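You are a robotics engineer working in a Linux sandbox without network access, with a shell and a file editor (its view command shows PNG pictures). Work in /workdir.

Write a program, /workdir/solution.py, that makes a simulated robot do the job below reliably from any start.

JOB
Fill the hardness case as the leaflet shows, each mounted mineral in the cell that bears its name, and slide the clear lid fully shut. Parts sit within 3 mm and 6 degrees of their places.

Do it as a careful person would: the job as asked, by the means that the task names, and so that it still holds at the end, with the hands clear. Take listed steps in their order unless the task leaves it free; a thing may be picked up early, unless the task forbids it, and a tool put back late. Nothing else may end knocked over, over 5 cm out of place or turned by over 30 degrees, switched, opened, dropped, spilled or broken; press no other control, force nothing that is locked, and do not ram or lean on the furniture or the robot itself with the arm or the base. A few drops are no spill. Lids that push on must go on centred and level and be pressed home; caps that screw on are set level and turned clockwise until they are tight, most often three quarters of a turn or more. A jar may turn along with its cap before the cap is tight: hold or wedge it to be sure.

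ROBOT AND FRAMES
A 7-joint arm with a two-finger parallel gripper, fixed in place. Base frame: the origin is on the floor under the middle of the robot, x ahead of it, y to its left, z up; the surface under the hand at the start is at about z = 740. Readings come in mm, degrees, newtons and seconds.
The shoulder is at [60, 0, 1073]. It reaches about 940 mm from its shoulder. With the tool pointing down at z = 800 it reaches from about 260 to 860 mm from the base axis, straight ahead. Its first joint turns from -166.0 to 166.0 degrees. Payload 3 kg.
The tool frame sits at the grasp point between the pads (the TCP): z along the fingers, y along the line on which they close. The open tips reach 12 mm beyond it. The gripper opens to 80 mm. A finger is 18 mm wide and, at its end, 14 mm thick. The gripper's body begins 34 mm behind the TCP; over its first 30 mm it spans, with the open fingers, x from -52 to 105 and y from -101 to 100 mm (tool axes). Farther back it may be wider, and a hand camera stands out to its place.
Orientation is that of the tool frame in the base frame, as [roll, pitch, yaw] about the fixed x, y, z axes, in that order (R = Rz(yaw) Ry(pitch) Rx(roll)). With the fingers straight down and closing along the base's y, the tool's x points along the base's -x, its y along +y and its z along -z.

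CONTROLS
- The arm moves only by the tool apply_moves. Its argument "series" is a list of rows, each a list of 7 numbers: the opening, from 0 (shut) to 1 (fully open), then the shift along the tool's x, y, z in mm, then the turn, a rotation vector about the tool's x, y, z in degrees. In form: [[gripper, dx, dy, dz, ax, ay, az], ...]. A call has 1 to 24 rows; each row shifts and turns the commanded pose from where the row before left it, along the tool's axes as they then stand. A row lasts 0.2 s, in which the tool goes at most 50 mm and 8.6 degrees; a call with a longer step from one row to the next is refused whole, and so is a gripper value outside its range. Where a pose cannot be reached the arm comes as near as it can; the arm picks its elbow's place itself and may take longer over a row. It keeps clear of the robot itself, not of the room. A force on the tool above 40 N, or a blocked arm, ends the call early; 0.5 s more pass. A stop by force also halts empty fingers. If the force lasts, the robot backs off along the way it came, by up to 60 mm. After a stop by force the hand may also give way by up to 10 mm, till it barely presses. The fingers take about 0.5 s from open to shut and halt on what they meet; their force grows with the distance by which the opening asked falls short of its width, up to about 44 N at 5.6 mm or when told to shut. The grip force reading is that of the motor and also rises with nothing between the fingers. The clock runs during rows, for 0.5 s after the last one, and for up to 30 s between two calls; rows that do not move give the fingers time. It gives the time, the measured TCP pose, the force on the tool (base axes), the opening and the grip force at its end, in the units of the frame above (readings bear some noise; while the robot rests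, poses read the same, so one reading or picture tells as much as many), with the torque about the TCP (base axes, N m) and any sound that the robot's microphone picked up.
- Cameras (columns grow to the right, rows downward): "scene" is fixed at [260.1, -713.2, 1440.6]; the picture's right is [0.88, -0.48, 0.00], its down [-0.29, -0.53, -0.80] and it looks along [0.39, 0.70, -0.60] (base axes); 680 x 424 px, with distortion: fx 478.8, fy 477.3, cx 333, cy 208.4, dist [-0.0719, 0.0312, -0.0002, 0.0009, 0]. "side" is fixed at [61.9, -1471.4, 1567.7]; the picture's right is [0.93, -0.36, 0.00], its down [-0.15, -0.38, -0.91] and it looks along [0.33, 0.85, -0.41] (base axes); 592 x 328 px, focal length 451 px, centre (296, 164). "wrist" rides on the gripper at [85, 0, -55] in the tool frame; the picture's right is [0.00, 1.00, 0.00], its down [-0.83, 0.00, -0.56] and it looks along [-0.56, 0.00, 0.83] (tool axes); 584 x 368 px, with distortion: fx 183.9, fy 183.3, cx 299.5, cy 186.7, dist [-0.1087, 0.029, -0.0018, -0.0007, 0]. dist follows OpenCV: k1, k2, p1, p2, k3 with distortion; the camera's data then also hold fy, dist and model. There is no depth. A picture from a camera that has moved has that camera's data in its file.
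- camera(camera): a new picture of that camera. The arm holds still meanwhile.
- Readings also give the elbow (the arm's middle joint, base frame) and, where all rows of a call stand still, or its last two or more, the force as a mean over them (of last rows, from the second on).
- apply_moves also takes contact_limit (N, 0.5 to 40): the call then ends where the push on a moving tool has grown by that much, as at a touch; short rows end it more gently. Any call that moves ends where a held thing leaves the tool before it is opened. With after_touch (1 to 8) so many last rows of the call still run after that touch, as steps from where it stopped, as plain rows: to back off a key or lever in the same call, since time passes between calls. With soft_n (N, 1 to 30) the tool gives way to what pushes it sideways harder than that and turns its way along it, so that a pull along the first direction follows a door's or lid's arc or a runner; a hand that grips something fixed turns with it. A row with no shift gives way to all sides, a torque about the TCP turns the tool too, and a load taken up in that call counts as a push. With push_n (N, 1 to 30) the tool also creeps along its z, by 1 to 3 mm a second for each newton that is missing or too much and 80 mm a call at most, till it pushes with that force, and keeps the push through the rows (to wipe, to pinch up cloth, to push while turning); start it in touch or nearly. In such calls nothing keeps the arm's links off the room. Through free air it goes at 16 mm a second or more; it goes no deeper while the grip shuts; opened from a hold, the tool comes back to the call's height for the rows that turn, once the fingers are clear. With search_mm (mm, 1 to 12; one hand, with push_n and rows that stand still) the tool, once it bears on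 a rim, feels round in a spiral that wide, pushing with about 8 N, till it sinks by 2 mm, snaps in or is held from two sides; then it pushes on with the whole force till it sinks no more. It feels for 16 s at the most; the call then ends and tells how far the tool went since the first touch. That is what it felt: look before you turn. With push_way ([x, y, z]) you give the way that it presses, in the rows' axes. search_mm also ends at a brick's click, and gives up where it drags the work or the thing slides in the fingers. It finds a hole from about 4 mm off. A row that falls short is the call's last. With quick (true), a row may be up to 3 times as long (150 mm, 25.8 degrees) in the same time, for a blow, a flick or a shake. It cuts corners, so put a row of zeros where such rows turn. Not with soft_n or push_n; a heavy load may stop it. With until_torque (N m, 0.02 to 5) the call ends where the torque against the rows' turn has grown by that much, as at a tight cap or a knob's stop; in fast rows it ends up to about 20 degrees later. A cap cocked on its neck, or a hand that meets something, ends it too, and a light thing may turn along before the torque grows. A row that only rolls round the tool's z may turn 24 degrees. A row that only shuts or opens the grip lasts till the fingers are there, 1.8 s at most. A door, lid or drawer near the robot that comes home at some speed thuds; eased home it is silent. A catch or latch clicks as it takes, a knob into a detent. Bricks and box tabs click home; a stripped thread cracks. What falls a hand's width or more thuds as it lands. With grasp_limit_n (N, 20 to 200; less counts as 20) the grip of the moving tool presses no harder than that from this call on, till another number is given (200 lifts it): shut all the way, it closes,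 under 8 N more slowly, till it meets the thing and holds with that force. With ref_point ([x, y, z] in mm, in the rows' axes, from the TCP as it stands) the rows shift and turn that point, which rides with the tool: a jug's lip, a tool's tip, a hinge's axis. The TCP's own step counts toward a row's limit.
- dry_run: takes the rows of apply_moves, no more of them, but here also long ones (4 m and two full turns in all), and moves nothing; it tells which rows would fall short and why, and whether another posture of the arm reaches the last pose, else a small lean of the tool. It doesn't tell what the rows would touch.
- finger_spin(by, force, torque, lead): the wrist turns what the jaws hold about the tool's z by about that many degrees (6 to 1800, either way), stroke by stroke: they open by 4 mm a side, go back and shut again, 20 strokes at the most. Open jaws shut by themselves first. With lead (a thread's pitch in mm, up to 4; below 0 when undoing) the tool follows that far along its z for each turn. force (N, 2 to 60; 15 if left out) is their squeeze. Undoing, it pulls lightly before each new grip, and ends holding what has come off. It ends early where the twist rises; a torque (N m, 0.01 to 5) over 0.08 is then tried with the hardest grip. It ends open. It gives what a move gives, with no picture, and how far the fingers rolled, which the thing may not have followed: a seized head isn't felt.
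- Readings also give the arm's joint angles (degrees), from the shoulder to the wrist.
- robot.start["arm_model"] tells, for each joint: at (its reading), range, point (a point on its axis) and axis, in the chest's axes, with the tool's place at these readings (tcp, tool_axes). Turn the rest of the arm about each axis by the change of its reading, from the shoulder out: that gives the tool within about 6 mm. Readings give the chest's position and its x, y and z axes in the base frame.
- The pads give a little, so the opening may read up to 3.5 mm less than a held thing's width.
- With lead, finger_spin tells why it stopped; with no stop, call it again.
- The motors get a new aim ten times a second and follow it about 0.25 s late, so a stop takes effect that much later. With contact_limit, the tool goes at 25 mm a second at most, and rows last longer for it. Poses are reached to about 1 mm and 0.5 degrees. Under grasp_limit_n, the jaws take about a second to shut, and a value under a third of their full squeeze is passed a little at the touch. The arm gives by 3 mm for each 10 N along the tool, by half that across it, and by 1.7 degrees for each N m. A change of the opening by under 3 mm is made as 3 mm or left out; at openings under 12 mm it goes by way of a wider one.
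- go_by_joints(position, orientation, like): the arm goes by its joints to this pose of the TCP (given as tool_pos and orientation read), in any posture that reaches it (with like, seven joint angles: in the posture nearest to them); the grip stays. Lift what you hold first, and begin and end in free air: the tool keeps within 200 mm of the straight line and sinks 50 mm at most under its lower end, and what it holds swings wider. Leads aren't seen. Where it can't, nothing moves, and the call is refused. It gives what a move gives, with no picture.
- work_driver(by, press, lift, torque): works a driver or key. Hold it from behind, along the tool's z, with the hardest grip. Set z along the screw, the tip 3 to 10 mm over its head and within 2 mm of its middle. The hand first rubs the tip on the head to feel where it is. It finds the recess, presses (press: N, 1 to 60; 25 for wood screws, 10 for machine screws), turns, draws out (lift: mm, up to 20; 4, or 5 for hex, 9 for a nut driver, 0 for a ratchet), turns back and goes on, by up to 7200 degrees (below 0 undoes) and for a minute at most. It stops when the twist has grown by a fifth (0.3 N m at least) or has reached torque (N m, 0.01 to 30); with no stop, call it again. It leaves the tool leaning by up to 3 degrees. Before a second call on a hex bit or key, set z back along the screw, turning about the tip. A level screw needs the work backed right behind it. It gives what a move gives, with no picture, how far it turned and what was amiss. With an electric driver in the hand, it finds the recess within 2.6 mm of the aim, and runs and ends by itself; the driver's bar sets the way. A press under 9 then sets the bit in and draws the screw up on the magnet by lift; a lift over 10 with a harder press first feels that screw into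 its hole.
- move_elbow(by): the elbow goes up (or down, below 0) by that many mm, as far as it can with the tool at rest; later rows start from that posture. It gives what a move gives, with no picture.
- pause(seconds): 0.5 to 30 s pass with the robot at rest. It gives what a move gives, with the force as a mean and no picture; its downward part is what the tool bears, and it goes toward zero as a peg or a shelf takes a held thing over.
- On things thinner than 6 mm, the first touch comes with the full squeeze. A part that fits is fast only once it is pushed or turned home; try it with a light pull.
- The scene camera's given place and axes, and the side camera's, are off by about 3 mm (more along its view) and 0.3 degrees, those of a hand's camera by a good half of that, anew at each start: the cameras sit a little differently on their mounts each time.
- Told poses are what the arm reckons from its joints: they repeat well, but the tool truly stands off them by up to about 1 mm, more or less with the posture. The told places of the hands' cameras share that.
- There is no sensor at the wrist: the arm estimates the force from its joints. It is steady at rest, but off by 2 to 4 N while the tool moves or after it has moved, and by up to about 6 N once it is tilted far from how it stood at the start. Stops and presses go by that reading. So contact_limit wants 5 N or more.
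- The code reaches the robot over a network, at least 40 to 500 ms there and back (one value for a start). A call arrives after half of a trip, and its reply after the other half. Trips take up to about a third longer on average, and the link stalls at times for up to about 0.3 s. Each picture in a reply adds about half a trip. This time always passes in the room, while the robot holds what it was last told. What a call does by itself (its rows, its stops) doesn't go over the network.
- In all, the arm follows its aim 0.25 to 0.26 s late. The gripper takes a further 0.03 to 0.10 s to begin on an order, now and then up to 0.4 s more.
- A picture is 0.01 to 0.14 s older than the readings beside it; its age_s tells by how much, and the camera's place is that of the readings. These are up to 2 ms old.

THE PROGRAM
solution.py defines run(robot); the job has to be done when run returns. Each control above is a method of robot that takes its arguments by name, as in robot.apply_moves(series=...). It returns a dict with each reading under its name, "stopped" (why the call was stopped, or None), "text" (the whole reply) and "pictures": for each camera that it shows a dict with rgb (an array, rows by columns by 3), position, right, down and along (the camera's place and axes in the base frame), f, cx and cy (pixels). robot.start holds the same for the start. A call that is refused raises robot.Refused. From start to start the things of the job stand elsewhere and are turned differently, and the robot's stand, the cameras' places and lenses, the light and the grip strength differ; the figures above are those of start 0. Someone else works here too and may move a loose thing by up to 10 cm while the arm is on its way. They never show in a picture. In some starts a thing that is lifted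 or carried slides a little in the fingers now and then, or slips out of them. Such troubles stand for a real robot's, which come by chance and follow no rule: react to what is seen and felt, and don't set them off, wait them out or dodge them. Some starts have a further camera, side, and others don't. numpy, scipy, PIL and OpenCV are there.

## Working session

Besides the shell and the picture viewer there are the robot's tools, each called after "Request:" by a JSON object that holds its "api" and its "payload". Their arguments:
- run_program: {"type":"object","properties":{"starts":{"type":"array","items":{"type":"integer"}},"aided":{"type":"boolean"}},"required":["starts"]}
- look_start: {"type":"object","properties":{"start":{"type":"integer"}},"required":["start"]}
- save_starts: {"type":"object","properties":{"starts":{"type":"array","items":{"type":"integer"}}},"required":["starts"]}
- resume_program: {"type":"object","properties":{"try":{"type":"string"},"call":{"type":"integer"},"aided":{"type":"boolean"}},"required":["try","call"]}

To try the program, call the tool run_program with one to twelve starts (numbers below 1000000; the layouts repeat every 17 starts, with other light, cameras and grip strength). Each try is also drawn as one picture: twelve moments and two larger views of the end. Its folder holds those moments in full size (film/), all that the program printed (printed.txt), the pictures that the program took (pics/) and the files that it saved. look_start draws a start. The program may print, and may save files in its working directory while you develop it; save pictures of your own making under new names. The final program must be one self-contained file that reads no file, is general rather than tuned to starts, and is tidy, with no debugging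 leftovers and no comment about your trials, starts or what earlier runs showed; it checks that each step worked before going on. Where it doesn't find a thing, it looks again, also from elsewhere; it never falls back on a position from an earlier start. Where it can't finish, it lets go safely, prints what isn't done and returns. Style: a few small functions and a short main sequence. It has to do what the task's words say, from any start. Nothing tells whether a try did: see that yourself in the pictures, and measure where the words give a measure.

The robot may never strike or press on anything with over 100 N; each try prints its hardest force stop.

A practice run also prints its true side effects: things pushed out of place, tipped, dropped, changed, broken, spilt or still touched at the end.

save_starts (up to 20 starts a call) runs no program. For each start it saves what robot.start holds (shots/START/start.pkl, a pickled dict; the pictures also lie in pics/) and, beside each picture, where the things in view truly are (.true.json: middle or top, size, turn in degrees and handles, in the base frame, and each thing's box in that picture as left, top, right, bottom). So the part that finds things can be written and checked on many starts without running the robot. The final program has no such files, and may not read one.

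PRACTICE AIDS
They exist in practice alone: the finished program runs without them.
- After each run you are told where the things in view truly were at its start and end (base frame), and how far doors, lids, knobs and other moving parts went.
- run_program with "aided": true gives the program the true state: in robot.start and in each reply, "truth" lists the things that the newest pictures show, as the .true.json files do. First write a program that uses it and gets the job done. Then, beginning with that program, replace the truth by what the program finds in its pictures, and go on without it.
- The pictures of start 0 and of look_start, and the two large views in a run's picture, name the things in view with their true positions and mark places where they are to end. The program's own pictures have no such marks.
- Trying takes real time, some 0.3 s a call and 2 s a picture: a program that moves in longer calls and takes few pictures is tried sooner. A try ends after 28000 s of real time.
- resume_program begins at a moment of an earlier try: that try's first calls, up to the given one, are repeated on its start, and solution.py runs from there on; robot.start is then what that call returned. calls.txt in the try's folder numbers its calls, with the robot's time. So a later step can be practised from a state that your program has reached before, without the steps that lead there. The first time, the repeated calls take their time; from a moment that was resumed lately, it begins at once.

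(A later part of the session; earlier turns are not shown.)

```bash
cd /workdir; sed -n 330,680p d/main.py
```

```text
        found.append((frame(*places[h, i, j]) @ turns[which[h, i, j]], top[h, i, j]))
        top[:, max(i - gap, 0):i + gap, max(j - gap, 0):j + gap] = -1
    return found


def log_colours(points, views, solids):
    return np.vstack([np.zeros((0, 3))] + [np.log(view.colours(view.pixels(points)) + 5)[view.sees(points, solids)] for view in views])


def inspect(pose, views, solids):
    """The share of a block's faces that looks plain white, and the mineral on it by its colour (None if unclear)."""
    own, plain, white = boxes(pose, BLOCK_BODY), [], None
    for normal, points in sorted(BLOCK_FACES, key=lambda face: pose[2, :3] @ face[0]):
        facing = [view for view in views if apply(inv(pose), view.pose[:3, 3]) @ normal > .3 * apart(view.pose, pose)]
        colours = log_colours(apply(pose, points), facing, own + solids)
        if len(colours) > 3:
            white = np.median(colours, 0)
            plain += list((abs(colours - white).max(1) < .17) & (np.ptp(white) < .45))
    stone = log_colours(apply(pose, STONE), views, own[:1] + solids)
    if not plain or len(stone) < 20:
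        return np.mean(plain or [0]), None
    red, green, blue = np.median(stone, 0) - white
    misses = {name: norm((np.array([red - green, blue - green, green]) - tint) * [1, 1, .35]) for name, tint in TINTS.items()}
    name = min(misses, key=misses.get)
    return np.mean(plain), name if misses[name] < .2 + .25 * norm(TINTS[name][:2]) else None


def levelled(pose):
    """A mount's pose, set level where it is as good as level."""
    return frame(*pose[:3, 3], heading(pose)) if tilt(pose) < 7 else pose


def upright_mounts(views, place, size, solids):
    """The poses of the mounts that stand about a place, or up on a wall of the case, by name."""
    found = []
    for edges, heights in itertools.product((BLOCK_TOP, BLOCK_OUTLINE), ((8, 29), (61, 76))):
        for guess, _ in scan(edges, views, place, (size, size), heights, yaws(0, 80, 10), solids, 1 + size // 12, 3):
            near = sorted(views, key=lambda view: apart(view.pose, guess))[:3]
            pose, support = fit(MOUNT, guess, near, (4, 4, 6, 6, 6, 6), solids)
            plain, name = inspect(pose, near, solids)
            if name and support > .59 and plain > .5 and clearance(pose[None, :3, 3], solids) > 2.5:
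                found.append((support * plain, name, levelled(pose)))
    return {name: pose for _, name, pose in sorted(found, key=lambda each: each[0])}


def likely_blocks(views, place, size, solids):
    """Pose and quality of up to three things about a place that look like a block, lying anyhow; the best come first."""
    found, chosen = [], []
    for tilts in ((0,), (15, 30), (45, 60), (75, 90)):
        guesses = scan(BLOCK_OUTLINE, views, place, (size, size), (10, 46), tumbles(*tilts), solids, 1 + size // 40, 3)
        for (guess, _), flip, drop in itertools.product(guesses, (0, 180), (0, 7)):
            pose, _ = fit(TUMBLED_MOUNT, frame(z=-drop) @ guess @ frame(roll=flip), views, (5, 5, 5, 14, 14, 14), solids)
            pose, support = fit(TUMBLED_MOUNT, pose, views, (3, 3, 3, 8, 8, 8), solids)
            found.append((levelled(pose), support * inspect(pose, views, solids)[0]))
    for pose, quality in sorted(found, key=lambda each: -each[1]):
        if quality > .22 and clearance(pose[None, :3, 3], solids) > 2.5 and all(apart(pose, other) > 25 for other, _ in chosen):
            chosen.append((pose, quality))
    return chosen[:3]


def bevel_evidence(view, lid, corner):
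    """Weighted evidence, and its weight, that the long side of the bevel at a corner of the pane runs along its x."""
    x, y = np.mgrid[-15:5:.25, -15:5:.25]
    patch = apply(lid, np.stack([corner[0] * (103.75 + x), corner[1] * (103.75 + y), 0 * x - .5], -1))
    if not view.sees(patch[::10, ::10]).all():
        return 0., 0.
    pixels = view.pixels(patch)
    scale = abs(np.linalg.det([pixels[-1, 40] - pixels[0, 40], pixels[40, -1] - pixels[40, 0]])) ** .5 / 20
    shape = cv2.GaussianBlur(((x < 0) & (y < 0) & (x / 6.6 + y / 3.3 < -1)) * 1., (0, 0), 4 * max(.5, 1.2 / scale))
    mean = (shape + shape.T) / 2
    dx, dy = np.gradient(mean)
    terms = np.stack([mean, shape - mean, 0 * x + 1, x, y, dx, dy, np.gradient(dx)[0], np.gradient(dy)[1]], -1).reshape(-1, 9)
    gains, rest = np.linalg.lstsq(terms, view.colours(pixels).reshape(-1, 3) @ np.c_[GREY, GREEN / 2], rcond=None)[:2]
    weight = gains[0] / (rest + 1e-6) * len(terms) / inv(terms.T @ terms)[1, 1] * scale ** 2 / 128
    return weight @ gains[1], weight @ gains[0]


def calibrate(views, cases):
    """The camera's error on its mount that makes several sightings of the case agree, the case, and the worst miss."""
    marks = list(itertools.product((-70, 70), (-70, 70), (16, 50)))

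    def misses(values):
        error, case = from_step(values[:6]), frame(*values[6:])
        gaps = [apply(view.told @ error @ inv(view.pose) @ seen, marks) - apply(case, marks) for view, seen in zip(views, cases)]
        return np.r_[np.ravel(gaps), values[:3] * .5, values[3:6] * 4, (values[8] - TABLE) * 1.6]

    result = least_squares(misses, np.r_[np.zeros(6), cases[0][:3, 3], heading(cases[0])])
    return from_step(result.x[:6]), frame(*result.x[6:]), abs(result.fun[:-7]).max()


# ---------------------------------------------------------------- the arm

def coordinates(hand):
    """Place, yaw, pitch and roll, with the yaw counted within the wrist's range."""
    roll, pitch, yaw = Rotation.from_matrix(hand[:3, :3]).as_euler('xyz', degrees=True)
    return np.r_[hand[:3, 3], bearing(hand) + (yaw - bearing(hand) + 135) % 360 - 135, pitch, roll]


def stretch(hand):
    """The distance from the shoulder to the wrist."""
    flange = apply(hand, (0, 0, 207)) - SHOULDER
    along = flange @ hand[:3, 2]
    return np.hypot(norm(flange - along * hand[:3, 2]) - 88, along)


def twist(hand):
    """How far the wrist is turned from the middle of its range."""
    return abs(coordinates(hand)[3] - bearing(hand) - 45)


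def reachable(hand):
    return stretch(hand) < 703 and twist(hand) < 150


def drawn_in(hand, limit):
    """The pose, moved toward the shoulder as far as needed to keep the arm's stretch within a limit."""
    while (excess := stretch(hand) - limit) > .1:
        way = SHOULDER - hand[:3, 3]
        hand = frame(*way * excess / norm(way)) @ hand
    return hand


def steps_between(start, goal, longest):
    """Steps of the tool from one hand pose to another: straight, but bent inward where the arm would be stretched."""
    limit = max(695, stretch(start), stretch(goal))
    for count in itertools.count(1):
        path = [drawn_in(frame(*point), limit) @ FLIP for point in np.linspace(coordinates(start), coordinates(goal), count + 1)]
        steps = np.array([to_step(inv(a) @ b) for a, b in zip(path, path[1:])])
        if norm(steps[:, :3], axis=1).max() < longest and norm(steps[:, 3:], axis=1).max() < 8:
            return steps.tolist() + [[0] * 6]


class Arm:
    def __init__(self, robot):
        self.robot, self.reply = robot, robot.start
        self.aim, self.opening, self.camera_error = self.pose, 80, np.eye(4)

    @property
    def pose(self):
        return frame(*self.reply['tool_pos'], *self.reply['orientation'][::-1]) @ FLIP

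    def holds(self, width):
        return self.opening == 0 and abs(self.reply['opening'] - width) < 3

    def move(self, goal, step=40, **options):
        """Goes to a pose, `step` mm a row at most, and tells whether it got there."""
        rows = [[self.opening / 80, *row] for row in steps_between(self.aim, goal, step)]
        for first in range(0, len(rows), 24):
            self.reply = self.robot.apply_moves(series=rows[first:first + 24], **options)
            if self.reply['stopped']:
                break
        miss = to_step(inv(goal) @ self.pose)
        arrived = not self.reply['stopped'] and norm(miss) < 4
        self.aim = goal @ from_step(.3 * miss) if arrived else self.pose
        return arrived

    def go(self, goal, step=40):
        """A move through free air, which has to arrive."""
        arrived = self.move(goal, step) or not self.reply['stopped'] and self.move(goal, step)
        check(arrived, self.reply['stopped'] or 'a pose is out of reach')

    def rise(self):
        if self.aim[2, 3] < TRAVEL - 3:
            self.go(raised(self.aim, TRAVEL), 15)

    def travel(self, goal):
        """Goes up, then over everything to a pose, or to above it if it is low."""
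        self.rise()
        self.go(raised(goal, TRAVEL), 25 if self.opening == 0 else 45)

    def grip(self, opening):
        self.opening = opening
        self.reply = self.robot.apply_moves(series=[[opening / 80, 0, 0, 0, 0, 0, 0]])

    def picture(self):
        return View(self.robot.camera(camera='wrist')['pictures']['wrist'], self.pose, self.reply['opening'], self.camera_error)


# ---------------------------------------------------------------- what is where

class Scene:
    def __init__(self, arm):
        self.arm, self.chance = arm, np.random.default_rng(0)
        self.case = self.board = self.leaflet = None
        self.loose, self.last_seen, self.seated = {}, {}, set()
        self.carried = self.held = None

    def let_go(self, opening):
        self.carried = None
        self.arm.grip(opening)
        self.arm.move(self.arm.aim @ frame(z=18), 6)
        self.arm.rise()

    def cell(self, name):
        return self.case @ frame(*CELLS[name])

    def mounts(self, but=None):
        poses = {**self.loose, **{name: self.cell(name) for name in self.seated}}
        return [box for name, pose in poses.items() if name != but for box in boxes(pose, MOUNT_ROOM)]

    def furniture(self):
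        solids = [] if self.case is None else boxes(self.case, WALLS)
        return solids + ([] if self.leaflet is None else boxes(self.leaflet @ frame(pitch=34), [(0, 80, -250, 250, 0, 330)]))

    def solids(self, but=None):
        """What may hide a thing from the camera."""
        return self.mounts(but) + self.furniture()

    def obstacles(self, but=None):
        """What the hand must keep off."""
        solids = self.solids(but) + boxes(frame(z=TABLE), [(0, 2000, -2000, 2000, -100, 0)])
        return solids + ([] if self.board is None else boxes(self.board, [(-130, 130, -125, 125, 0, 11)]))

    def look(self, place, turn, back, height, pitch=0):
        """A picture from `back` mm short of a place and `height` over the table, never twice from quite the same spot."""
        turn += bearing(place) + self.chance.uniform(-5, 5)
        hand = frame(*place[:2, 3], TABLE + height, turn) @ frame(-back, pitch=pitch) @ frame(*-EYE)
        skin = np.vstack([hand_skin(80)] + ([apply(self.held, PANE[0][:, 0])] if self.carried == 'lid' else []))
        while stretch(raised(hand, TRAVEL)) > 695 or clearance(apply(hand, skin), self.obstacles()) < 12:
            hand[:3, 3] += .02 * (SHOULDER - hand[:3, 3])
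        self.arm.travel(hand)
        return self.arm.picture()

    def look_round(self, place, height):
        return [self.look(place, turn, .45 * height, height, 12) for turn in (-75, 0, 75, 150)]

    def track_case(self, views, solids=()):
        case, support = fit(CASE, self.case, views, (5, 5, 1, .3, .3, 3), self.mounts() + list(solids))
        if support > .5:
            self.case = frame(*case[:3, 3], heading(case))
        return support > .5

    def find_case(self):
        """Looks for the case where it was last seen, then along the table."""
        places = [(frame(650, y), 380) for y in (0, -200, 200)]
        for place, height in places if self.case is None else [(self.case, 260)] + places:
            view = self.look(place, 0, 120, height, 15)
            guesses = scan(LABELS, [view], place, (260, 320), (0, 0), yaws(-45, 45, 3), count=5)
            case, support = best(fit(CASE, guess, [view], (5, 5, 3, 1, 1, 3)) for guess, _ in guesses)
            if support > .4:
                self.case = case
                if self.track_case([self.look(case, 0, 60, 185, 10)]):
                    return
        raise Setback('the case is not in sight')

    def calibrate(self):
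        """Works out how the camera sits on its mount, from views of the case."""
        for _ in range(4):
            self.find_case()
            views = [self.look(self.case, turn, back, 175, pitch) for turn, back, pitch in ((-70, 75, 0), (0, 75, 0), (0, 40, 20), (70, 75, 0))]
            cases, supports = zip(*(fit(CASE, self.case, [view], (6, 6, 4, 1, 1, 3)) for view in views))
            error, case, miss = calibrate(views, cases)
            if min(supports) > .5 and miss < 1.5:
                self.arm.camera_error, self.case = error, case
                return
        raise Setback('the views of the case disagree')

    def find_leaflet(self):
        views = [self.look(self.case @ frame(70), turn, 110, 270, 12) for turn in (-75, 75)]
        self.leaflet = scan(LEAFLET_FOOT, views, self.case @ frame(220), (100, 180), (0, 0), yaws(-12, 12, 1.5), self.solids(), cell=3)[0][0]

    def find_board(self):
        for x, y in ((30, 250), (-60, 320), (30, -250)):
            beside, solids = self.case @ frame(x, y), self.solids()
            views = [self.look(beside, turn, 130, 280, 15) for turn in (60, 0)]
            guess, _ = scan(BOARD[0], views, beside, (200, 200), (0, 0), yaws(-30, 30, 2), solids)[0]
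            board, support = fit(BOARD, guess, views, (3, 3, .1, .1, .1, 2), solids)
            if support > .35:
                self.board = board
                return
        raise Setback('the board is not in sight')

    def round_the_board(self):
        return [self.board @ frame(x, y) for x, y in ((-100, 110), (80, 110), (-100, -60), (70, -60))]

    def survey(self, place, size, height):
        """Looks all round a place, notes the loose mounts that stand there and returns the views."""
        views = self.look_round(place, height)
        found = upright_mounts(views, place, size, self.furniture())
        self.loose.update({name: pose for name, pose in found.items() if name not in self.seated})
        return views

    def find_mounts(self):
        self.survey(self.board @ frame(-10, 40), 240, 230)
        for place in self.round_the_board():
            if len(self.loose) < len(CELLS):
                self.survey(place, 150, 190)

    def find_mount(self, name, last_seen):
        """Looks for a mount, standing or tumbled, where it was last seen and then farther afield."""
        suspects = []
        for place in [last_seen, self.case, *self.round_the_board(), self.case @ frame(-200), self.case @ frame(0, -220)]:
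            views = self.survey(place, 150, 190)
            for guess, _ in [] if name in self.loose else likely_blocks(views, place, 150, self.solids()):
                suspects += likely_blocks(self.survey(guess, 30, 165), guess, 30, self.solids())
                if name in self.loose or suspects and best(suspects)[1] > .45:
                    break
            if name in self.loose or suspects and best(suspects)[1] > .45:
                break
        check(name in self.loose or suspects, f'the {name} is not in sight')
        if name not in self.loose:
            self.loose[name] = best(suspects)[0]

    def in_cell(self, name, pose):
        """Whether a mount's pose is level on the floor of its cell."""
        off = inv(self.cell(name)) @ pose
        return (abs(off[:3, 3]) < 2).all() and tilt(off) < 6.5 and abs((heading(off) + 45) % 90 - 45) < 4

    def is_seated(self, name, views):
        pose, support = fit(MOUNT, self.cell(name), views, (3, 3, 5, 10, 10, 4), self.solids(name))
        return support > .4 and self.in_cell(name, pose) and inspect(pose, views, self.solids(name))[1] in (name, None)


# ---------------------------------------------------------------- the mounts

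def choose(options, obstacles):
    """Of (cost, hand pose) pairs, the cheapest that is in reach and has room, with that room in mm."""
    skin, chosen = hand_skin(BLOCK_OPENING), (np.inf, None, -np.inf)
    for cost, hand in sorted(options, key=lambda option: option[0]):
        if cost > chosen[0]:
            break
        if reachable(hand) and reachable(raised(hand, TRAVEL)):
            room = clearance(apply(hand, skin), obstacles)
            cost += 12 * max(0, 3 - room) + 200 * max(0, .5 - room)
            if cost < chosen[0]:
                chosen = cost, hand, room
    return chosen[1:]


def plan_grip(scene, name):
    """The hand's pose for gripping two sides of a mount's block, as nearly from its top as can be."""
    options = []
    for turn, pitch, roll in itertools.product(range(0, 360, 90), range(-180, 180, 6), (0, -6, 6, -12, 12)):
        hand = scene.loose[name] @ frame(yaw=turn) @ frame(pitch=pitch) @ frame(roll=roll)
        if tilt(hand) < 45:
            cost = 25 * (pitch != 0) + .7 * abs(pitch) + 2.5 * abs(roll) + abs(twist(hand) - 35) / 10
            options += [(cost + 2 * abs(shift) + 4 * abs(height - 12), hand @ frame(shift, 0, height))
                        for shift in (0, -4, 4, -8, 8) for height in (12, 15 if abs(pitch) < 40 else 7)]
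    return choose(options, scene.obstacles(name))


def pick(scene, name):
    """Takes a last look at a mount, grips and lifts it."""
    arm, pose = scene.arm, scene.loose[name]
    hand, room = plan_grip(scene, name)
    check(room > -1, f'the fingers have no room at the {name}')
    grip = inv(pose) @ hand
    arm.opening = 80
    arm.travel(hand)
    view, solids = arm.picture(), scene.solids(name)
    model, spread = (MOUNT, (5, 5, 1, .2, .2, 6)) if tilt(pose) < 1 else (TUMBLED_MOUNT, (3, 3, 3, 3, 3, 3))
```

```bash
cd /workdir; sed -n 680,1000p d/main.py; echo ------; cat d/tail.py; echo -----; cat d/inject.py; echo ----; cat d/build.sh; echo ----; cat d/ed.py; echo ----; cat d/dl.py
```

```text
    model, spread = (MOUNT, (5, 5, 1, .2, .2, 6)) if tilt(pose) < 1 else (TUMBLED_MOUNT, (3, 3, 3, 3, 3, 3))
    pose, support = fit(model, pose, [view], spread, solids)
    check(support > .45 and (tilt(pose) > 30 or inspect(pose, [view], solids)[1] in (name, None)), f'the {name} is not where it was')
    hand, arm.opening = pose @ grip, BLOCK_OPENING
    arm.go(raised(hand, TRAVEL))
    check(arm.move(hand, 5, contact_limit=8) or apart(arm.pose, hand) < 3, f'the fingers met something on the way to the {name}')
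    held = max((inv(arm.pose) @ pose @ turn for turn in yaws(0, 270, 90)), key=lambda held: held[1, 1])
    arm.grip(0)
    check(arm.holds(BLOCK_WIDTH), f'the fingers missed the {name}')
    del scene.loose[name]
    scene.carried, scene.held = name, frame(held[0, 3], 0, held[2, 3], pitch=np.degrees(np.arctan2(held[0, 2], held[2, 2])))
    arm.rise()


def measure_held(scene, view):
    """Measures the carried mount's pose in the hand, where it may have slid."""
    check(scene.arm.holds(BLOCK_WIDTH), f'the {scene.carried} slipped out')
    pose, support = fit(HELD_MOUNT, view.hand @ scene.held, [view], (2, 1.5, 10, .3, 1, .3), scene.solids())
    if support > .4:
        scene.held = inv(view.hand) @ pose


def line_up(scene, target):
    """Brings the carried mount to a pose in the case's frame, by a picture of both; False if the case has gone."""
    arm = scene.arm
    for _ in range(3):
        arm.go(scene.case @ target @ inv(scene.held), 12)
        view = arm.picture()
        measure_held(scene, view)
        if not scene.track_case([view], boxes(view.hand @ scene.held, MOUNT_ROOM)):
            return False
        if apart(view.hand @ scene.held, scene.case @ target) < 2.5:
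            return True
    return False


def place(scene):
    """Tips the carried mount into its cell, low edge first, and lets go once it has sunk to the floor."""
    arm, name = scene.arm, scene.carried
    x, y, z = CELLS[name]
    lean = LEANS[y]
    dip = 17 * abs(np.sin(np.radians(lean)))
    for dx, dy in ((0, 0), (0, 0), (.9, 0), (-.9, 0), (0, .9), (0, -.9), (.9, .9), (-.9, -.9), (.9, -.9), (-.9, .9)):
        def target(height, aside=0.):
            return frame(x + dx, y + dy + aside * lean, z + dip + height, roll=lean)

        if arm.aim[2, 3] > TRAVEL - 5:
            arm.travel(scene.case @ target(0) @ inv(scene.held))
        if not (line_up(scene, target(TRAVEL - TABLE - 12 - z)) and line_up(scene, target(32))):
            scene.find_case()
            continue
        for height, aside in ((14, .08), (8, .08), (6 - dip, .08), (5.5 - dip, -.2), (-.5, -.17)):
            arm.aim = arm.pose
            if not arm.move(scene.case @ target(height, aside) @ inv(scene.held), 6 if height > 10 else 2, contact_limit=6) and aside > 0:
                break
        check(arm.holds(BLOCK_WIDTH), f'the {name} slipped out')
        if (inv(scene.case) @ arm.pose @ scene.held)[2, 3] < z + dip + 1.5:
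            scene.let_go(BLOCK_OPENING - 1)
            return
        arm.go(frame(z=12) @ arm.aim, 6)
    raise Setback(f'the {name} does not go into its cell')


def free_spots(scene):
    """Level places in easy reach, on the board or beside it, with room round them."""
    others = scene.solids()
    for x, y in itertools.product(range(-170, 91, 20), range(-90, 171, 20)):
        beyond = max(abs(x) - 127, abs(y) - 122)
        spot = scene.board @ frame(x, y, 9 * (beyond < 0))
        room = clearance(apply(spot, [(0, 0, 12)]), others)
        if abs(beyond) > 32 and room > 32 and 440 < norm(spot[:2, 3]) < 740:
            yield max(0, 70 - room) + apart(spot, scene.arm.pose) / 20, spot


def set_aside(scene):
    """Puts the carried mount down on a free spot, as upright as the hand can hold it."""
    arm, name, held = scene.arm, scene.carried, scene.held
    corners = list(itertools.product((-17, 17), (-17, 17), (-10, 10))) + list(itertools.product((-9, 9), (-9, 9), (24,)))
    options = []
    for cost, spot in sorted(free_spots(scene), key=lambda option: option[0])[:12]:
        for turn, pitch in itertools.product(range(-90, 181, 30), range(-44, 45, 4)):
            hand = frame(yaw=bearing(spot) + turn, pitch=pitch)
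            mount = hand @ held
            hand[:3, 3] = spot[:3, 3] - (*mount[:2, 3], apply(mount, corners)[:, 2].min())
            options.append((cost + 2 * tilt(mount) + abs(turn) / 15, hand))
    hand, room = choose(options, scene.obstacles())
    check(room > -1, f'there is no room to put the {name} down')
    arm.travel(hand)
    if arm.move(frame(z=20) @ hand, 5, contact_limit=6):
        arm.move(frame(z=-3) @ hand, 2, contact_limit=6)
    scene.let_go(BLOCK_OPENING + 6)
    return hand @ held


def put_in_cell(scene, name):
    """One try at seating a mount; one that can only be gripped aslant is set down more upright instead."""
    if scene.carried:
        scene.last_seen[name] = set_aside(scene)
    if name not in scene.loose:
        scene.find_mount(name, scene.last_seen.get(name, scene.board))
    scene.last_seen[name] = scene.loose[name]
    if scene.in_cell(name, scene.loose[name]):
        del scene.loose[name]
    else:
        pick(scene, name)
        if tilt(scene.held) > 4:
            return
        place(scene)
    scene.last_seen[name] = scene.cell(name)
    views = [scene.look(scene.cell(name), turn, 70, 160) for turn in (0, 70)]
    check(scene.track_case(views) and scene.is_seated(name, views), f'the {name} is not seen to sit in its cell')
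    scene.seated.add(name)


def seat(scene, name):
    """Gets one mount into its cell, wherever it turns up on the way."""
    for _ in range(10):
        try:
            put_in_cell(scene, name)
        except Setback as trouble:
            print(f'Trying again: {trouble}')
            scene.loose.pop(name, None)
            if scene.carried:
                scene.last_seen[name] = scene.arm.pose
            if not scene.arm.holds(BLOCK_WIDTH):
                scene.let_go(BLOCK_OPENING)
            scene.find_case()
        if name in scene.seated:
            return
    raise Setback(f'the {name} could not be seated')


def fill_case(scene):
    """Seats the mounts in order, and goes over them again until a look at the whole case finds them all in place."""
    for _ in range(3):
        for name in ORDER:
            if name not in scene.seated:
                seat(scene, name)
        scene.find_case()
        views = [scene.look(scene.case, turn, 60, 180, 10) for turn in (-60, 0, 90)]
        if scene.track_case(views):
            scene.seated = {name for name in ORDER if scene.is_seated(name, views)}
            if len(scene.seated) == len(ORDER):
                return
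    raise Setback('not all the mounts stay in their cells')


# ---------------------------------------------------------------- the lid

def fit_lid(knob, views, solids):
    """The pane round a knob, up to a quarter turn, or None."""
    knob, support = fit(KNOB, knob, views, (8, 8, 10, .1, .1, .1), solids, .15)
    if support < .45:
        return None
    for leans in ([(0, 0)], itertools.product((-12, 0, 12), repeat=2)):
        starts = [knob @ frame(z=9, pitch=pitch, roll=roll) @ frame(z=-9, yaw=yaw) for pitch, roll in leans for yaw in range(0, 90, 9)]
        lid, support = best(fit(PANE, start, views, (1, 1, 1, 7, 7, 6), solids, .03) for start in starts)
        if support > .25:
            return fit((np.vstack([PANE[0], KNOB[0]]), KNOB_BODY), lid, views, (2, 2, 2, 2, 2, 2), solids, .03)[0]
    return None


def orient_lid(scene, lid, views):
    """Turns the lid's frame so that x is the way it slides, which the bevels at its corners tell."""
    corners = list(itertools.product((-1, 1), repeat=2))
    for corner in sorted(corners, key=lambda corner: norm(apply(lid, (*np.multiply(corner, 100), 0))[:2])):
        evidence, weight = np.sum([bevel_evidence(view, lid, each) for view in views for each in corners], 0)
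        if abs(evidence) > 4 * np.sqrt(weight):
            break
        inward = heading(lid) + np.degrees(np.arctan2(-corner[1], -corner[0])) - bearing(lid)
        views = views + [scene.look(lid, np.clip((inward + 135) % 360 - 135, -100, 190), 135, lid[2, 3] - TABLE + 135)]
    evidence, _ = np.sum([bevel_evidence(view, lid, each) for view in views for each in corners], 0)
    return lid if evidence > 0 else lid @ frame(yaw=90)


def find_lid(scene):
    """Looks for the lid's knob where it was last seen, then round the case."""
    solids = scene.mounts()
    places = [scene.case @ frame(x, y) for x, y in ((-30, -320), (-80, -420), (0, -120), (0, 300))]
    for place in [scene.last_seen.get('lid', places[0]), *places]:
        view = scene.look(place, 0, 110, 290, 15)
        for knob, score in scan(KNOB_TOP, [view], place, (200, 200), (4, 70), [frame()], solids, 2, faint=.15):
            if score > .3:
                views = [scene.look(knob, turn, 85, 205, 5) for turn in (-60, 0, 60)]
                lid = fit_lid(scan(KNOB_TOP, views, knob, (70, 70), (4, 74), [frame()], solids, faint=.15)[0][0], views, solids)
                if lid is not None:
                    return lid, views
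    raise Setback('the lid is not in sight')


def in_slot(scene, lid):
    x, y, z = (inv(scene.case) @ lid)[:3, 3]
    return abs(x) < 5 and y > -190 and abs(z - LID_LEVEL + 2) < 5 and abs((heading(lid) - heading(scene.case) + 45) % 90 - 45) < 5


def take_lid(scene):
    """Finds the lid, takes a last look at its knob and grips it, with the camera facing the way the lid slides."""
    arm = scene.arm
    lid, views = find_lid(scene)
    scene.last_seen['lid'] = lid
    if in_slot(scene, lid):
        lid = frame(*lid[:3, 3], heading(scene.case) + 90)
    else:
        lid = orient_lid(scene, lid, views)
    hand = min((lid @ frame(z=KNOB_GRIP, yaw=turn) for turn in (0, 180)), key=lambda hand: abs(coordinates(hand)[3] - 80))
    arm.opening = 60
    arm.travel(raised(hand, hand[2, 3] + 50))
    knob, support = fit(KNOB, hand @ frame(z=-KNOB_GRIP), [arm.picture()], (4, 4, .3, .1, .1, .1), faint=.15)
    check(support > .45, 'the lid is not where it was')
    hand, arm.opening = knob @ frame(z=KNOB_GRIP), 44
    check(arm.move(hand, 5, contact_limit=8) or apart(arm.pose, hand) < 2, 'the fingers met something on the way to the knob')
    held = inv(arm.pose) @ knob
    arm.grip(0)
    check(arm.holds(KNOB_WIDTH), 'the fingers missed the knob')
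    scene.carried, scene.held = 'lid', frame(held[0, 3], 0, held[2, 3])


def knob_in_hand(view, guess):
    knob, support = fit(KNOB, view.hand @ guess, [view], (.5, .5, 10, .1, .1, .1), faint=.15)
    check(support > .35, 'the knob is not seen between the fingers')
    return inv(view.hand) @ knob


def slide_lid(scene):
    """Takes the held lid through the stages of its way into the slot, checking at each on the grip and on the case."""
    arm, gripped = scene.arm, scene.held
    seen, lid = knob_in_hand(arm.picture(), gripped), arm.pose @ gripped
    start = (inv(scene.case) @ lid)[1, 3] if in_slot(scene, lid) else -np.inf
    for y, height in [stage for stage in LID_STAGES if stage[0] > start]:
        target = frame(0, y, LID_LEVEL + height, 90)
        for _ in range(3):
            hand = scene.case @ target @ inv(scene.held)
            if height > 20:
                arm.travel(hand)
            else:
                check(arm.move(hand, 5, contact_limit=14) or y > LID_SHUT, arm.reply['stopped'] or 'the slot is out of reach')
            check(arm.holds(KNOB_WIDTH), 'the lid slipped out')
            view = arm.picture()
            scene.held = frame(z=knob_in_hand(view, seen)[2, 3] - seen[2, 3]) @ gripped
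            check(scene.track_case([view], boxes(view.hand @ scene.held, KNOB_BODY)), 'the case has moved')
            off = (inv(scene.case @ target) @ view.hand @ scene.held)[:3, 3]
            if (abs(off) < (5, 2, 1.5 if height < 20 else 20)).all():
                break


def lid_is_shut(scene):
    views = [scene.look(scene.case, turn, 70, 200, 5) for turn in (90, 0)]
    shut = scene.case @ frame(0, LID_SHUT, LID_LEVEL)
    if not scene.track_case(views, boxes(shut, KNOB_BODY)):
        return False
    knob, support = fit(KNOB, shut, views, (4, 4, 5, .1, .1, .1), faint=.15)
    off = (inv(scene.case) @ knob)[:3, 3] - (0, LID_SHUT, LID_LEVEL)
    return support > .4 and (abs(off) < (2.5, 1.5, 2.5)).all()


def free_hand(scene):
    """After a setback, draws a lid that is barely in the slot out again; lets go of one that is well in, or lost."""
    arm = scene.arm
    depth = (inv(scene.case) @ arm.pose)[1, 3]
    if scene.carried:
        scene.last_seen['lid'] = arm.pose
    if not arm.holds(KNOB_WIDTH) or in_slot(scene, arm.pose @ scene.held) and depth > -150:
        scene.let_go(50)
    elif arm.pose[2, 3] < TRAVEL - 15:
        arm.move(arm.pose @ frame(min(0, -230 - depth)), 5, contact_limit=14)


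def shut_lid(scene):
    for _ in range(6):
        try:
            if not scene.carried:
                take_lid(scene)
            slide_lid(scene)
            scene.let_go(50)
            scene.last_seen['lid'] = scene.case
            check(lid_is_shut(scene), 'the lid is not fully shut')
            return
        except Setback as trouble:
            print(f'Trying again: {trouble}')
            free_hand(scene)
            scene.find_case()
    raise Setback('the lid could not be shut')


def give_up(scene):
    """Lowers what the hand holds until it rests on something, and lets go."""
    arm = scene.arm
    if scene.carried:
        below = scene.last_seen[scene.carried]
        if arm.pose[2, 3] > TRAVEL - 15:
            arm.move(frame(*below[:2, 3], arm.pose[2, 3], heading(arm.pose)), 25)
        arm.move(frame(z=TABLE + 15 - arm.pose[2, 3]) @ arm.pose, 3, contact_limit=6)
        scene.let_go(50)


def run(robot):
    scene = Scene(Arm(robot))
    try:
        scene.calibrate()
        scene.find_leaflet()
        scene.find_board()
        scene.find_mounts()
        fill_case(scene)
        shut_lid(scene)
        print('Done: all nine minerals sit in their cells and the lid is shut.')
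    except (Setback, robot.Refused) as trouble:
        missing = ', '.join(name for name in CELLS if name not in scene.seated) or 'none'
        print(f'Not done: {trouble}. Minerals not in their cells: {missing}. The lid is not shut.')
        with contextlib.suppress(Setback, robot.Refused):
            give_up(scene)
------


# ======== dev tail
import pickle as _pk, functools as _ft, traceback as _tb
np.set_printoptions(suppress=True, linewidth=200, precision=1)
_LOG = []; _TXT = open('dev.txt', 'w'); _T = {}; _S = {}
def _w(*a): print('%6.1f' % _S['arm'].reply['time'] if 'arm' in _S else '', *a, file=_TXT, flush=True)
def _c(P): return np.r_[P[:3, 3], Rotation.from_matrix(P[:3, :3]).as_euler('xyz', degrees=True)[::-1]].round(1)
def _tr(n):
    t = _T.get(n) or _T.get('mounted ' + n)
    return t and (t['centre'][:2], t['foot_top_z'], t['yaw'], t['tilt'])
_print = print
def print(*a, **k):
    _print(*a, **k)
    if 'file' not in k: _w('PRINT', *a)
class _Robot:
    def __init__(s, r): s.r = r; s.start = r.start; s.Refused = r.Refused; s.n = 0
    def __getattr__(s, k):
        def call(**kw):
            out = getattr(s.r, k)(**kw); s.n += 1
            for t in out.get('truth') or []: _T[t['name']] = t
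            if out.get('stopped'): _w('   stop', s.n, out['stopped'][:60], out['tool_pos'], out['contact_force'], out['opening'])
            return out
        return call
_pic = Arm.picture
def _picture(s):
    _S['arm'] = s; v = _pic(s); v.id = len(_LOG)
    ok, png = cv2.imencode('.png', v.picture['rgb'])
    _LOG.append(dict(pic={**v.picture, 'rgb': png}, hand=v.hand, opening=s.reply['opening'], err=s.camera_error, truth=dict(_T), call=s.robot.n,
                     stack=[f.name for f in _tb.extract_stack() if not f.name.startswith(('_', '<'))][-5:]))
    return v
Arm.picture = _picture
_fit = fit
_NM = {id(globals()[n]): n for n in ('CASE', 'BOARD', 'MOUNT', 'HELD_MOUNT', 'KNOB', 'PANE')}
def fit(model, guess, views, spread, *a, **k):
    P, s = _fit(model, guess, views, spread, *a, **k)
    who = _tb.extract_stack()[-2].name
    if who not in ('upright_mounts', 'likely_blocks') and not (_NM.get(id(model)) == 'PANE' and s < .25):
        _w('   fit', who, _NM.get(id(model)), [v.id for v in views], _c(P), 'd', to_step(inv(guess) @ P), '%.2f' % s)
    return P, s
def _wrap(owner, name, after):
    get, put = (owner.get, owner.__setitem__) if isinstance(owner, dict) else (lambda n: getattr(owner, n), lambda n, f: setattr(owner, n, f))
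    f = get(name)
    if f is None: return
    def g(*a, **k):
        r = f(*a, **k); _w(name, *after(r, *a, **k)); return r
    put(name, g)
_G = globals()
_wrap(Scene, 'find_case', lambda r, s, *a: (_c(s.case), _tr('hardness case')))
_wrap(Scene, 'calibrate', lambda r, s: (to_step(s.arm.camera_error).round(2), _c(s.case), _tr('hardness case')))
_wrap(Scene, 'find_board', lambda r, s: (_c(s.board), _tr('mineral board'), _c(s.leaflet), _tr('hardness case leaflet')))
_wrap(_G, 'likely_blocks', lambda r, *a: [(_c(P), round(q, 2)) for P, q in r])
_wrap(Scene, 'survey', lambda r, s, *a: ('\n' + '\n'.join('          %s %s %s' % (n, _c(P), _tr(n)) for n, P in s.loose.items()),))
_wrap(Scene, 'is_seated', lambda r, s, n, v: (n, r, _c(s.cell(n))[:2], _tr(n)))
_wrap(_G, 'plan_grip', lambda r, s, n: (n, r[0] is not None and (_c(r[0]), _c(inv(s.loose[n]) @ r[0])), round(r[1], 1), _tr(n)))
_wrap(_G, 'pick', lambda r, s, n: (n, _c(s.held), _c(s.arm.pose), _tr(n)))
_wrap(_G, 'measure_held', lambda r, s, v: (_c(s.held), _c(v.hand @ s.held), _tr(s.carried)))
_wrap(_G, 'set_aside', lambda r, s: (_c(r),))
_wrap(_G, 'find_lid', lambda r, s, *a: (_c(r[0]), _tr('sliding lid')))
_wrap(_G, 'orient_lid', lambda r, s, *a: (_c(r), _tr('sliding lid')))
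_wrap(_G, 'slide_lid', lambda r, s, *a: (_tr('sliding lid'), _tr('hardness case')))
_wrap(_G, 'lid_is_shut', lambda r, s: (r, _tr('sliding lid'), _tr('hardness case')))
_mv = Arm.move
def _move(s, goal, step=40, **o):
    _S['arm'] = s; r = _mv(s, goal, step, **o)
    if o or not r: _w('   move', s.robot.n, r, _c(goal), 'miss', (s.pose - goal)[:3, 3], s.reply['contact_force'])
    return r
Arm.move = _move
_run = run
def run(robot):
    try: _run(_Robot(robot))
    except Exception: _w(_tb.format_exc()); raise
    finally: _pk.dump(_LOG, open('log.pkl', 'wb'))
-----

_rng = np.random.default_rng(); _done = set(); _place = place
def place(scene):
    arm, name = scene.arm, scene.carried
    if name not in _done and _rng.random() < .75:
        _done.add(name)
        a, b = coordinates(arm.aim), coordinates(raised(scene.cell(name) @ frame(roll=LEANS[CELLS[name][1]]) @ inv(scene.held), TRAVEL))
        d = norm(a[:2] - b[:2]); back = _rng.uniform(0, min(d, 260 - 58 - CELLS[name][1]))
        f = 1 - back / max(d, 1)
        arm.rise()
        rows = [[0, *r] for r in steps_between(arm.aim, frame(*(a + f * (b - a))), 25)][:-1]
        if len(rows) < 22:
            rows += [[.6, *(np.array(rows[-1][1:]) * .7).tolist()], [.6, 0, 0, 0, 0, 0, 0], [.6, 0, 0, 0, 0, 0, 0]]
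            arm.reply = arm.robot.apply_moves(series=rows); arm.aim = arm.pose; arm.opening = 48
            arm.picture()
            t = _T['mounted ' + name]
            _w('INJECT', name, apply(inv(scene.case), t['centre']), t['tilt'])
            raise Setback('injected')
    _place(scene)
----
#!/bin/bash
cd /workdir/d; cat main.py tail.py "$@" > ../solution.py; python -m py_compile ../solution.py && echo built; rm -rf ../__pycache__
----
s=open('/workdir/d/main.py').read()
def rep(a,b):
    global s
    assert s.count(a)==1,(s.count(a),a)
    s=s.replace(a,b)
def between(a,b,new):
    global s
    assert s.count(a)==1,(s.count(a),a)
    i=s.index(a); j=s.index(b,i)
    s=s[:i]+new+s[j:]
def save(): open('/workdir/d/main.py','w').write(s)
----
import pickle,glob,sys
sys.path.insert(0,'/workdir/w')
from main import *
from ds import sheet
np.set_printoptions(suppress=True,linewidth=200,precision=1)
def load(run):
    L=pickle.load(open(f'/workdir/runs/{run}/log.pkl','rb'))
    return L
def V(e):
    return View({**e['pic'],'rgb':cv2.imdecode(e['pic']['rgb'],1)},e['hand'],e['opening'],e['err'])
def C(P): return np.r_[P[:3,3],Rotation.from_matrix(P[:3,:3]).as_euler('xyz',degrees=True)[::-1]].round(1)
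def drops(pat='010_*'):
    for d in sorted(glob.glob('/workdir/runs/'+pat)):
        L=load(d.split('/')[-1])
        for e in L:
            if 'drop' in e: yield d.split('/')[-1],e['drop'],e['truth'],[V(L[i]) for i in e['drop']['ids']]
def crop(v,p,items=(),k=3,r=45):
    im=cv2.resize(v.picture['rgb'],None,fx=k,fy=k,interpolation=cv2.INTER_CUBIC)
    for model,pose in items:
        P=apply(pose,model[0][:,0]); ok=v.sees(P,boxes(pose,model[1]))
        for (u,w) in ((v.pixels(P)+.5)*k-.5)[ok]: cv2.circle(im,(int(u*16),int(w*16)),14,(0,255,0),-1,cv2.LINE_AA,4)
    c=(v.pixels(np.array(p,float))+.5)*k
    return cv2.getRectSubPix(im,(2*r*k,2*r*k),(float(c[0]),float(c[1])))[::-1,::-1]
```

View /workdir/start0/pics/000_scene.png

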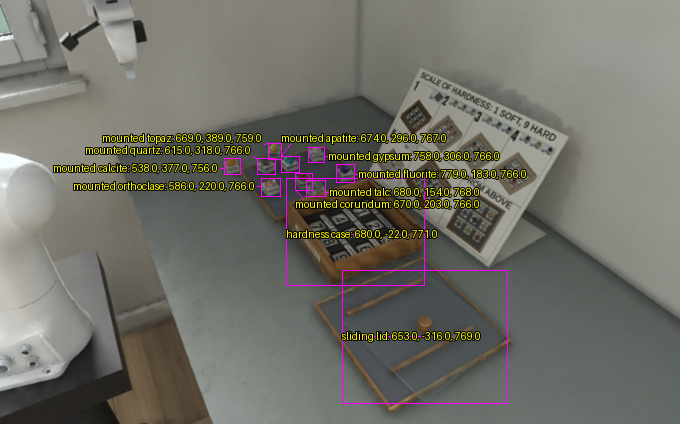

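```bash
cd /workdir; ls runs; ls runs/015*; ls pics | head -30; cat shots/0/pics/*.true.json 2>/dev/null | head -c 3000; ls shots | head -50
```

```text
002_start0
003_start17
004_start0
005_start0
006_start0
006_start17
007_start0
007_start1
007_start2
007_start3
007_start4
007_start5
008_start10
008_start11
008_start12
008_start13
008_start14
008_start15
008_start16
008_start6
008_start7
008_start8
008_start9
009_start0
009_start1
010_start10
010_start3
010_start4
010_start5
010_start6
010_start7
010_start8
010_start9
011_start0
011_start2
012_start0
012_start1
012_start2
012_start3
013_start18
013_start20
013_start21
013_start22
013_start23
013_start24
013_start25
013_start26
014_start18
015_start18
015_start27
015_start28
015_start29
015_start30
015_start31
runs/015_start18:
calls.txt
dev.txt
film
film.png
log.pkl
pics
printed.txt
solution.py

runs/015_start27:
calls.txt
dev.txt
film
film.png
log.pkl
pics
printed.txt
solution.py

runs/015_start28:
calls.txt
dev.txt
film
film.png
log.pkl
pics
printed.txt
solution.py

runs/015_start29:
calls.txt
dev.txt
film
film.png
log.pkl
pics
printed.txt
solution.py

runs/015_start30:
calls.txt
dev.txt
film
film.png
log.pkl
pics
printed.txt
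solution.py

runs/015_start31:
calls.txt
dev.txt
film
film.png
log.pkl
pics
printed.txt
solution.py
f1.png
f2.png
lf.png
sv.png
{"time_s": 0.0, "things": [{"name": "hardness case", "centre": [680.0, -22.0, 771.0], "size": [218.0, 218.0, 63.0], "yaw": -91.0, "tilt": 0, "foot_top_z": [740.0, 803.0], "box": [286, 178, 424, 285]}, {"name": "mounted talc", "centre": [680.0, 154.0, 768.0], "size": [34.0, 34.0, 38.0], "yaw": -86.0, "tilt": 0, "foot_top_z": [749.0, 787.0], "box": [306, 180, 325, 196]}, {"name": "mounted gypsum", "centre": [758.0, 306.0, 766.0], "size": [34.0, 34.0, 34.0], "yaw": -97.0, "tilt": 0, "foot_top_z": [749.0, 783.0], "box": [308, 147, 324, 162]}, {"name": "mounted calcite", "centre": [538.0, 377.0, 756.0], "size": [34.0, 34.0, 33.0], "yaw": 171.0, "tilt": 0, "foot_top_z": [740.0, 773.0], "box": [224, 158, 240, 174]}, {"name": "mounted fluorite", "centre": [779.0, 183.0, 766.0], "size": [34.0, 34.0, 35.0], "yaw": -10.0, "tilt": 0, "foot_top_z": [749.0, 784.0], "box": [336, 164, 354, 182]}, {"name": "mounted apatite", "centre": [674.0, 296.0, 767.0], "size": [34.0, 34.0, 35.0], "yaw": -179.0, "tilt": 0, "foot_top_z": [749.0, 784.0], "box": [281, 156, 299, 172]}, {"name": "mounted orthoclase", "centre": [586.0, 220.0, 766.0], "size": [34.0, 34.0, 33.0], "yaw": 2.0, "tilt": 0, "foot_top_z": [749.0, 782.0], "box": [261, 178, 280, 196]}, {"name": "mounted quartz", "centre": [615.0, 318.0, 766.0], "size": [34.0, 34.0, 34.0], "yaw": -166.0, "tilt": 0, "foot_top_z": [749.0, 783.0], "box": [257, 158, 275, 174]}, {"name": "mounted topaz", "centre": [669.0, 389.0, 759.0], "size": [34.0, 34.0, 37.0], "yaw": 60.0, "tilt": 0, "foot_top_z": [740.0, 777.0], "box": [268, 143, 281, 159]}, {"name": "mounted corundum", "centre": [670.0, 203.0, 766.0], "size": [34.0, 34.0, 35.0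], "yaw": 83.0, "tilt": 0, "foot_top_z": [749.0, 784.0], "box": [295, 173, 312, 190]}, {"name": "sliding lid", "centre": [653.0, -316.0, 769.0], "size": [208.0, 207.0, 24.0], "yaw": 9.0, "tilt": 0, "foot_top_z": [757.0, 781.0], "box": [342, 270, 507, 403]}]}{"time_s": 0.0, "things": [{"name": "hardness case", "centre": [680.0, -22.0, 771.0], "size": [218.0, 218.0, 63.0], "yaw": -91.0, "tilt": 0, "foot_top_z": [740.0, 803.0], "box": [276, 165, 349, 211]}, {"name": "mounted talc", "centre": [680.0, 154.0, 768.0], "size": [34.0, 34.0, 38.0], "yaw": -86.0, "tilt": 0, "foot_top_z": [749.0, 787.0]}, {"name": "mounted gypsum", "centre": [758.0, 306.0, 766.0], "size": [34.0, 34.0, 34.0], "yaw": -97.0, "tilt": 0, "foot_top_z": [749.0, 783.0], "box": [295, 151, 304, 160]}, {"name": "mounted calcite", "centre": [538.0, 377.0, 756.0], "size": [34.0, 34.0, 33.0], "yaw": 171.0, "tilt": 0, "foot_top_z": [740.0, 773.0], "box": [245, 154, 253, 162]}, {"name": "mounted fluorite", "centre": [779.0, 183.0, 766.0], "size": [34.0, 34.0, 35.0], "yaw": -10.0, "tilt": 0, "foot_top_z": [749.0, 784.0], "box": [310, 160, 319, 167]}, {"name": "mounted apatite", "centre": [674.0, 296.0, 767.0], "size": [34.0, 34.0, 35.0], "yaw": -179.0, "tilt": 0, "foot_top_z": [749.0, 784.0], "box": [278, 154, 288, 163]}, {"name": "mounted orthocla0
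1
10
11
12
13
14
15
16
2
3
4
5
6
7
8
9
```

View /workdir/pics/lf.png

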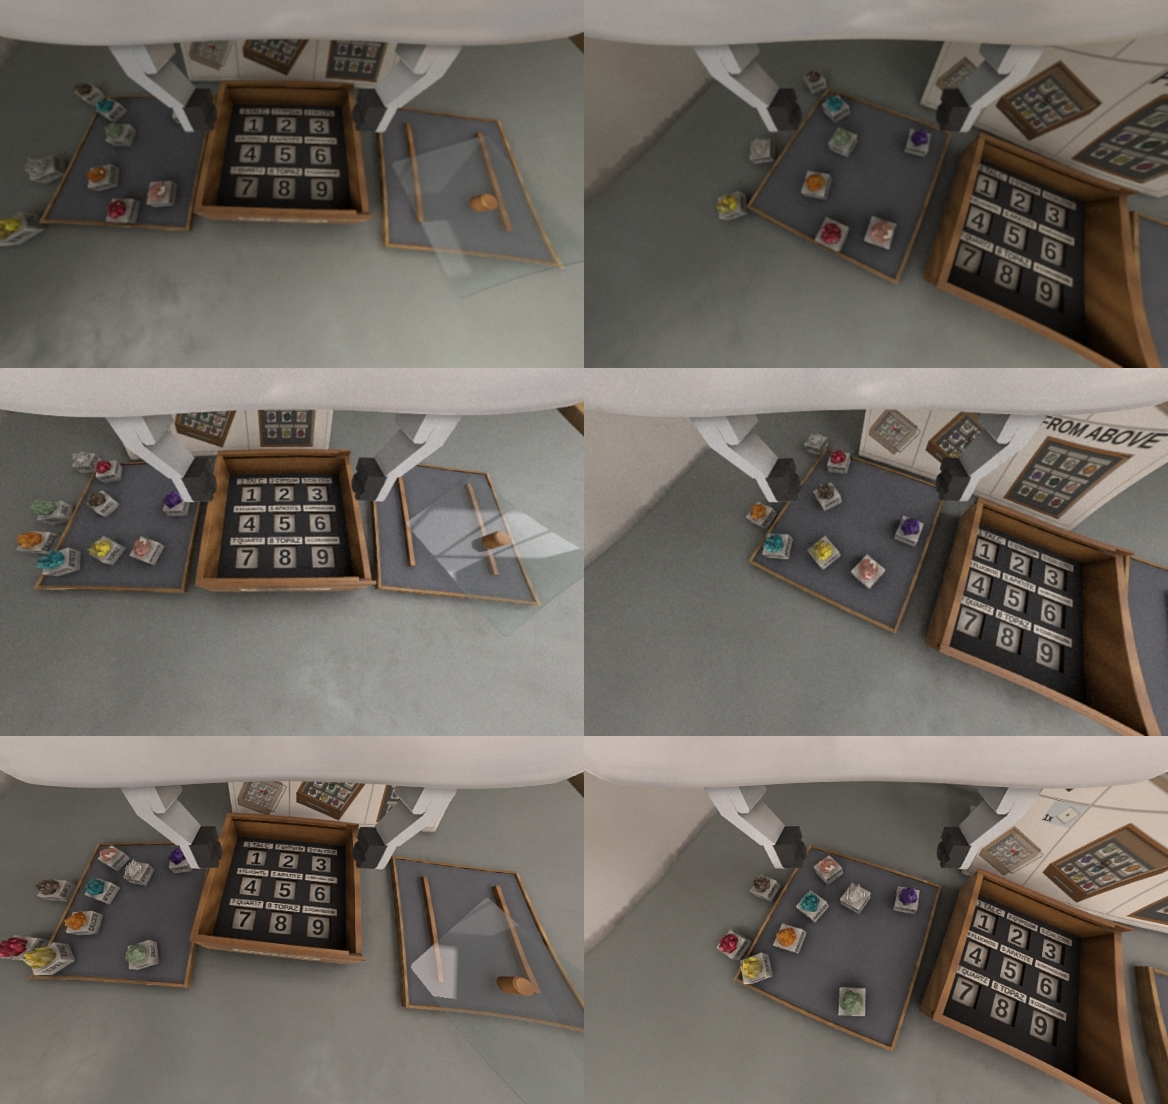

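```bash
cd /workdir; for r in runs/013*; do echo == $r; cat $r/printed.txt; done; cat runs/014*/printed.txt
```

```text
== runs/013_start18
Trying again: stopped in row 5: the held thing left the tool; the commanded pose is now the measured one
Trying again: a pose is out of reach
Trying again: a pose is out of reach
Trying again: a pose is out of reach
Trying again: a pose is out of reach
Trying again: a pose is out of reach
Trying again: a pose is out of reach
Trying again: a pose is out of reach
Trying again: a pose is out of reach
Trying again: a pose is out of reach
Not done: the talc could not be seated. Minerals not in their cells: talc, gypsum, calcite, fluorite, apatite, orthoclase, quartz, topaz, corundum. The lid is not shut.
== runs/013_start20
Done: all nine minerals sit in their cells and the lid is shut.
== runs/013_start21
Trying again: stopped in row 7: the held thing left the tool; the commanded pose is now the measured one
Trying again: stopped in row 4: the held thing left the tool; the commanded pose is now the measured one
Trying again: stopped in row 3: the held thing left the tool; the commanded pose is now the measured one
Trying again: stopped in row 11: the held thing left the tool; the commanded pose is now the measured one
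Done: all nine minerals sit in their cells and the lid is shut.
== runs/013_start22
Trying again: stopped in row 3: the held thing left the tool; the commanded pose is now the measured one
Trying again: stopped in row 7: the held thing left the tool; the commanded pose is now the measured one
Done: all nine minerals sit in their cells and the lid is shut.
== runs/013_start23
Trying again: stopped in row 7: the held thing left the tool; the commanded pose is now the measured one
Trying again: stopped in row 3: the held thing left the tool; the commanded pose is now the measured one
Done: all nine minerals sit in their cells and the lid is shut.
== runs/013_start24
Done: all nine minerals sit in their cells and the lid is shut.
== runs/013_start25
Done: all nine minerals sit in their cells and the lid is shut.
== runs/013_start26
Trying again: stopped in row 5: the held thing left the tool; the commanded pose is now the measured one
Trying again: stopped in row 13: the held thing left the tool; the commanded pose is now the measured one
Trying again: stopped in row 6: the held thing left the tool; the commanded pose is now the measured one
Done: all nine minerals sit in their cells and the lid is shut.
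time: 79.9
tool_pos: [754.2, 411.2, 866.7]
orientation: [-179.8, -12.1, 0.2]
contact_force: [0.0, -0.1, 0.8]
ft_torque: [0.02, 0.01, 0.08]
opening: 40.0
gripper_force: 0.0
joint angles: [21.9, 58.2, 15.9, 62.6, -24.7, 51.7, -137.1]
elbow: [340.1, 137.0, 1172.0]
joints allow a turn about the tool's z of: [280.0, -80.0]
chest position: [-0.0, -0.2, 1072.9]
chest axes: [[1.0, 0.0, 0.0], [0.0, 1.0, 0.0], [0.0, 0.0, 1.0]]
{'at': [4.31, -23.01, -33.7, 140.29, -14.41, 60.13, -19.95], 'range': [[-164.0, 164.0], [-99.0, 99.0], [-164.0, 164.0], [6.0, 174.0], [-164.0, 164.0], [-33.0, 179.0], [-209.0, 119.0]], 'point': [[60.0, 0.0, 0.0], [60.0, 0.0, 0.0], [-63.2, -9.3, 290.9], [3.3, -50.2, 317.7], [346.5, -196.2, 194.8], [346.5, -196.2, 194.8], [429.1, -225.9, 87.5]], 'axis': [[0.0, 0.0, 1.0], [-0.0752, 0.9972, 0.0], [-0.3898, -0.0294, 0.9204], [0.4467, 0.868, 0.2169], [0.8144, -0.2942, -0.5002], [0.3405, 0.9402, 0.0015], [-0.0019, 0.0022, -1.0]], 'slides': [False, False, False, False, False, False, False], 'tcp': [428.9, -225.7, -12.5], 'tool_axes': [[-1.0, -0.0007, 0.0019], [-0.0007, 1.0, 0.0022], [-0.0019, 0.0022, -1.0]]}
682.9413960095075 683.0795840545172
every row is in reach
time: 82.1
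tool_pos: [756.0, 416.0, 859.7]
orientation: [180.0, -3.7, -42.2]
contact_force: [-0.6, -1.3, -2.3]
ft_torque: [0.11, -0.12, -0.12]
opening: 80.1
gripper_force: 0.1
joint angles: [28.4, 75.1, 11.2, 28.9, -14.8, 75.7, -103.0]
elbow: [338.9, 169.1, 1076.1]
out of reach, approached as far as the arm can: row 7 (row 7: the arm is stretched; short by 3.0 mm and 3.0 degrees)
joints allow a turn about the tool's z of: [230.0, -110.0]
chest position: [-0.0, -0.2, 1072.9]
chest axes: [[1.0, 0.0, 0.0], [0.0, 1.0, 0.0], [0.0, 0.0, 1.0]] dict_keys(['stopped', 'text', 'time', 'tool_pos', 'orientation', 'contact_force', 'ft_torque', 'opening', 'gripper_force', 'joint angles', 'elbow', 'out of reach, approached as far as the arm can', "joints allow a turn about the tool's z of", 'chest position', 'chest axes', 'pictures'])
time: 83.3
tool_pos: [754.1, 414.6, 859.1]
orientation: [-179.8, -1.5, -52.1]
contact_force: [1.5, 1.2, 1.2]
ft_torque: [-0.03, 0.12, -0.08]
opening: 80.1
gripper_force: 0.0
joint angles: [28.1, 75.8, 11.1, 27.6, -12.6, 76.8, -94.3]
elbow: [339.9, 167.1, 1072.1]
out of reach, approached as far as the arm can: row 3 (row 3: the arm is stretched; short by 4.0 mm and 6.0 degrees)
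joints allow a turn about the tool's z of: [220.0, -110.0]
chest position: [-0.0, -0.2, 1072.9]
chest axes: [[1.0, 0.0, 0.0], [0.0, 1.0, 0.0], [0.0, 0.0, 1.0]]
every row is in reach
```

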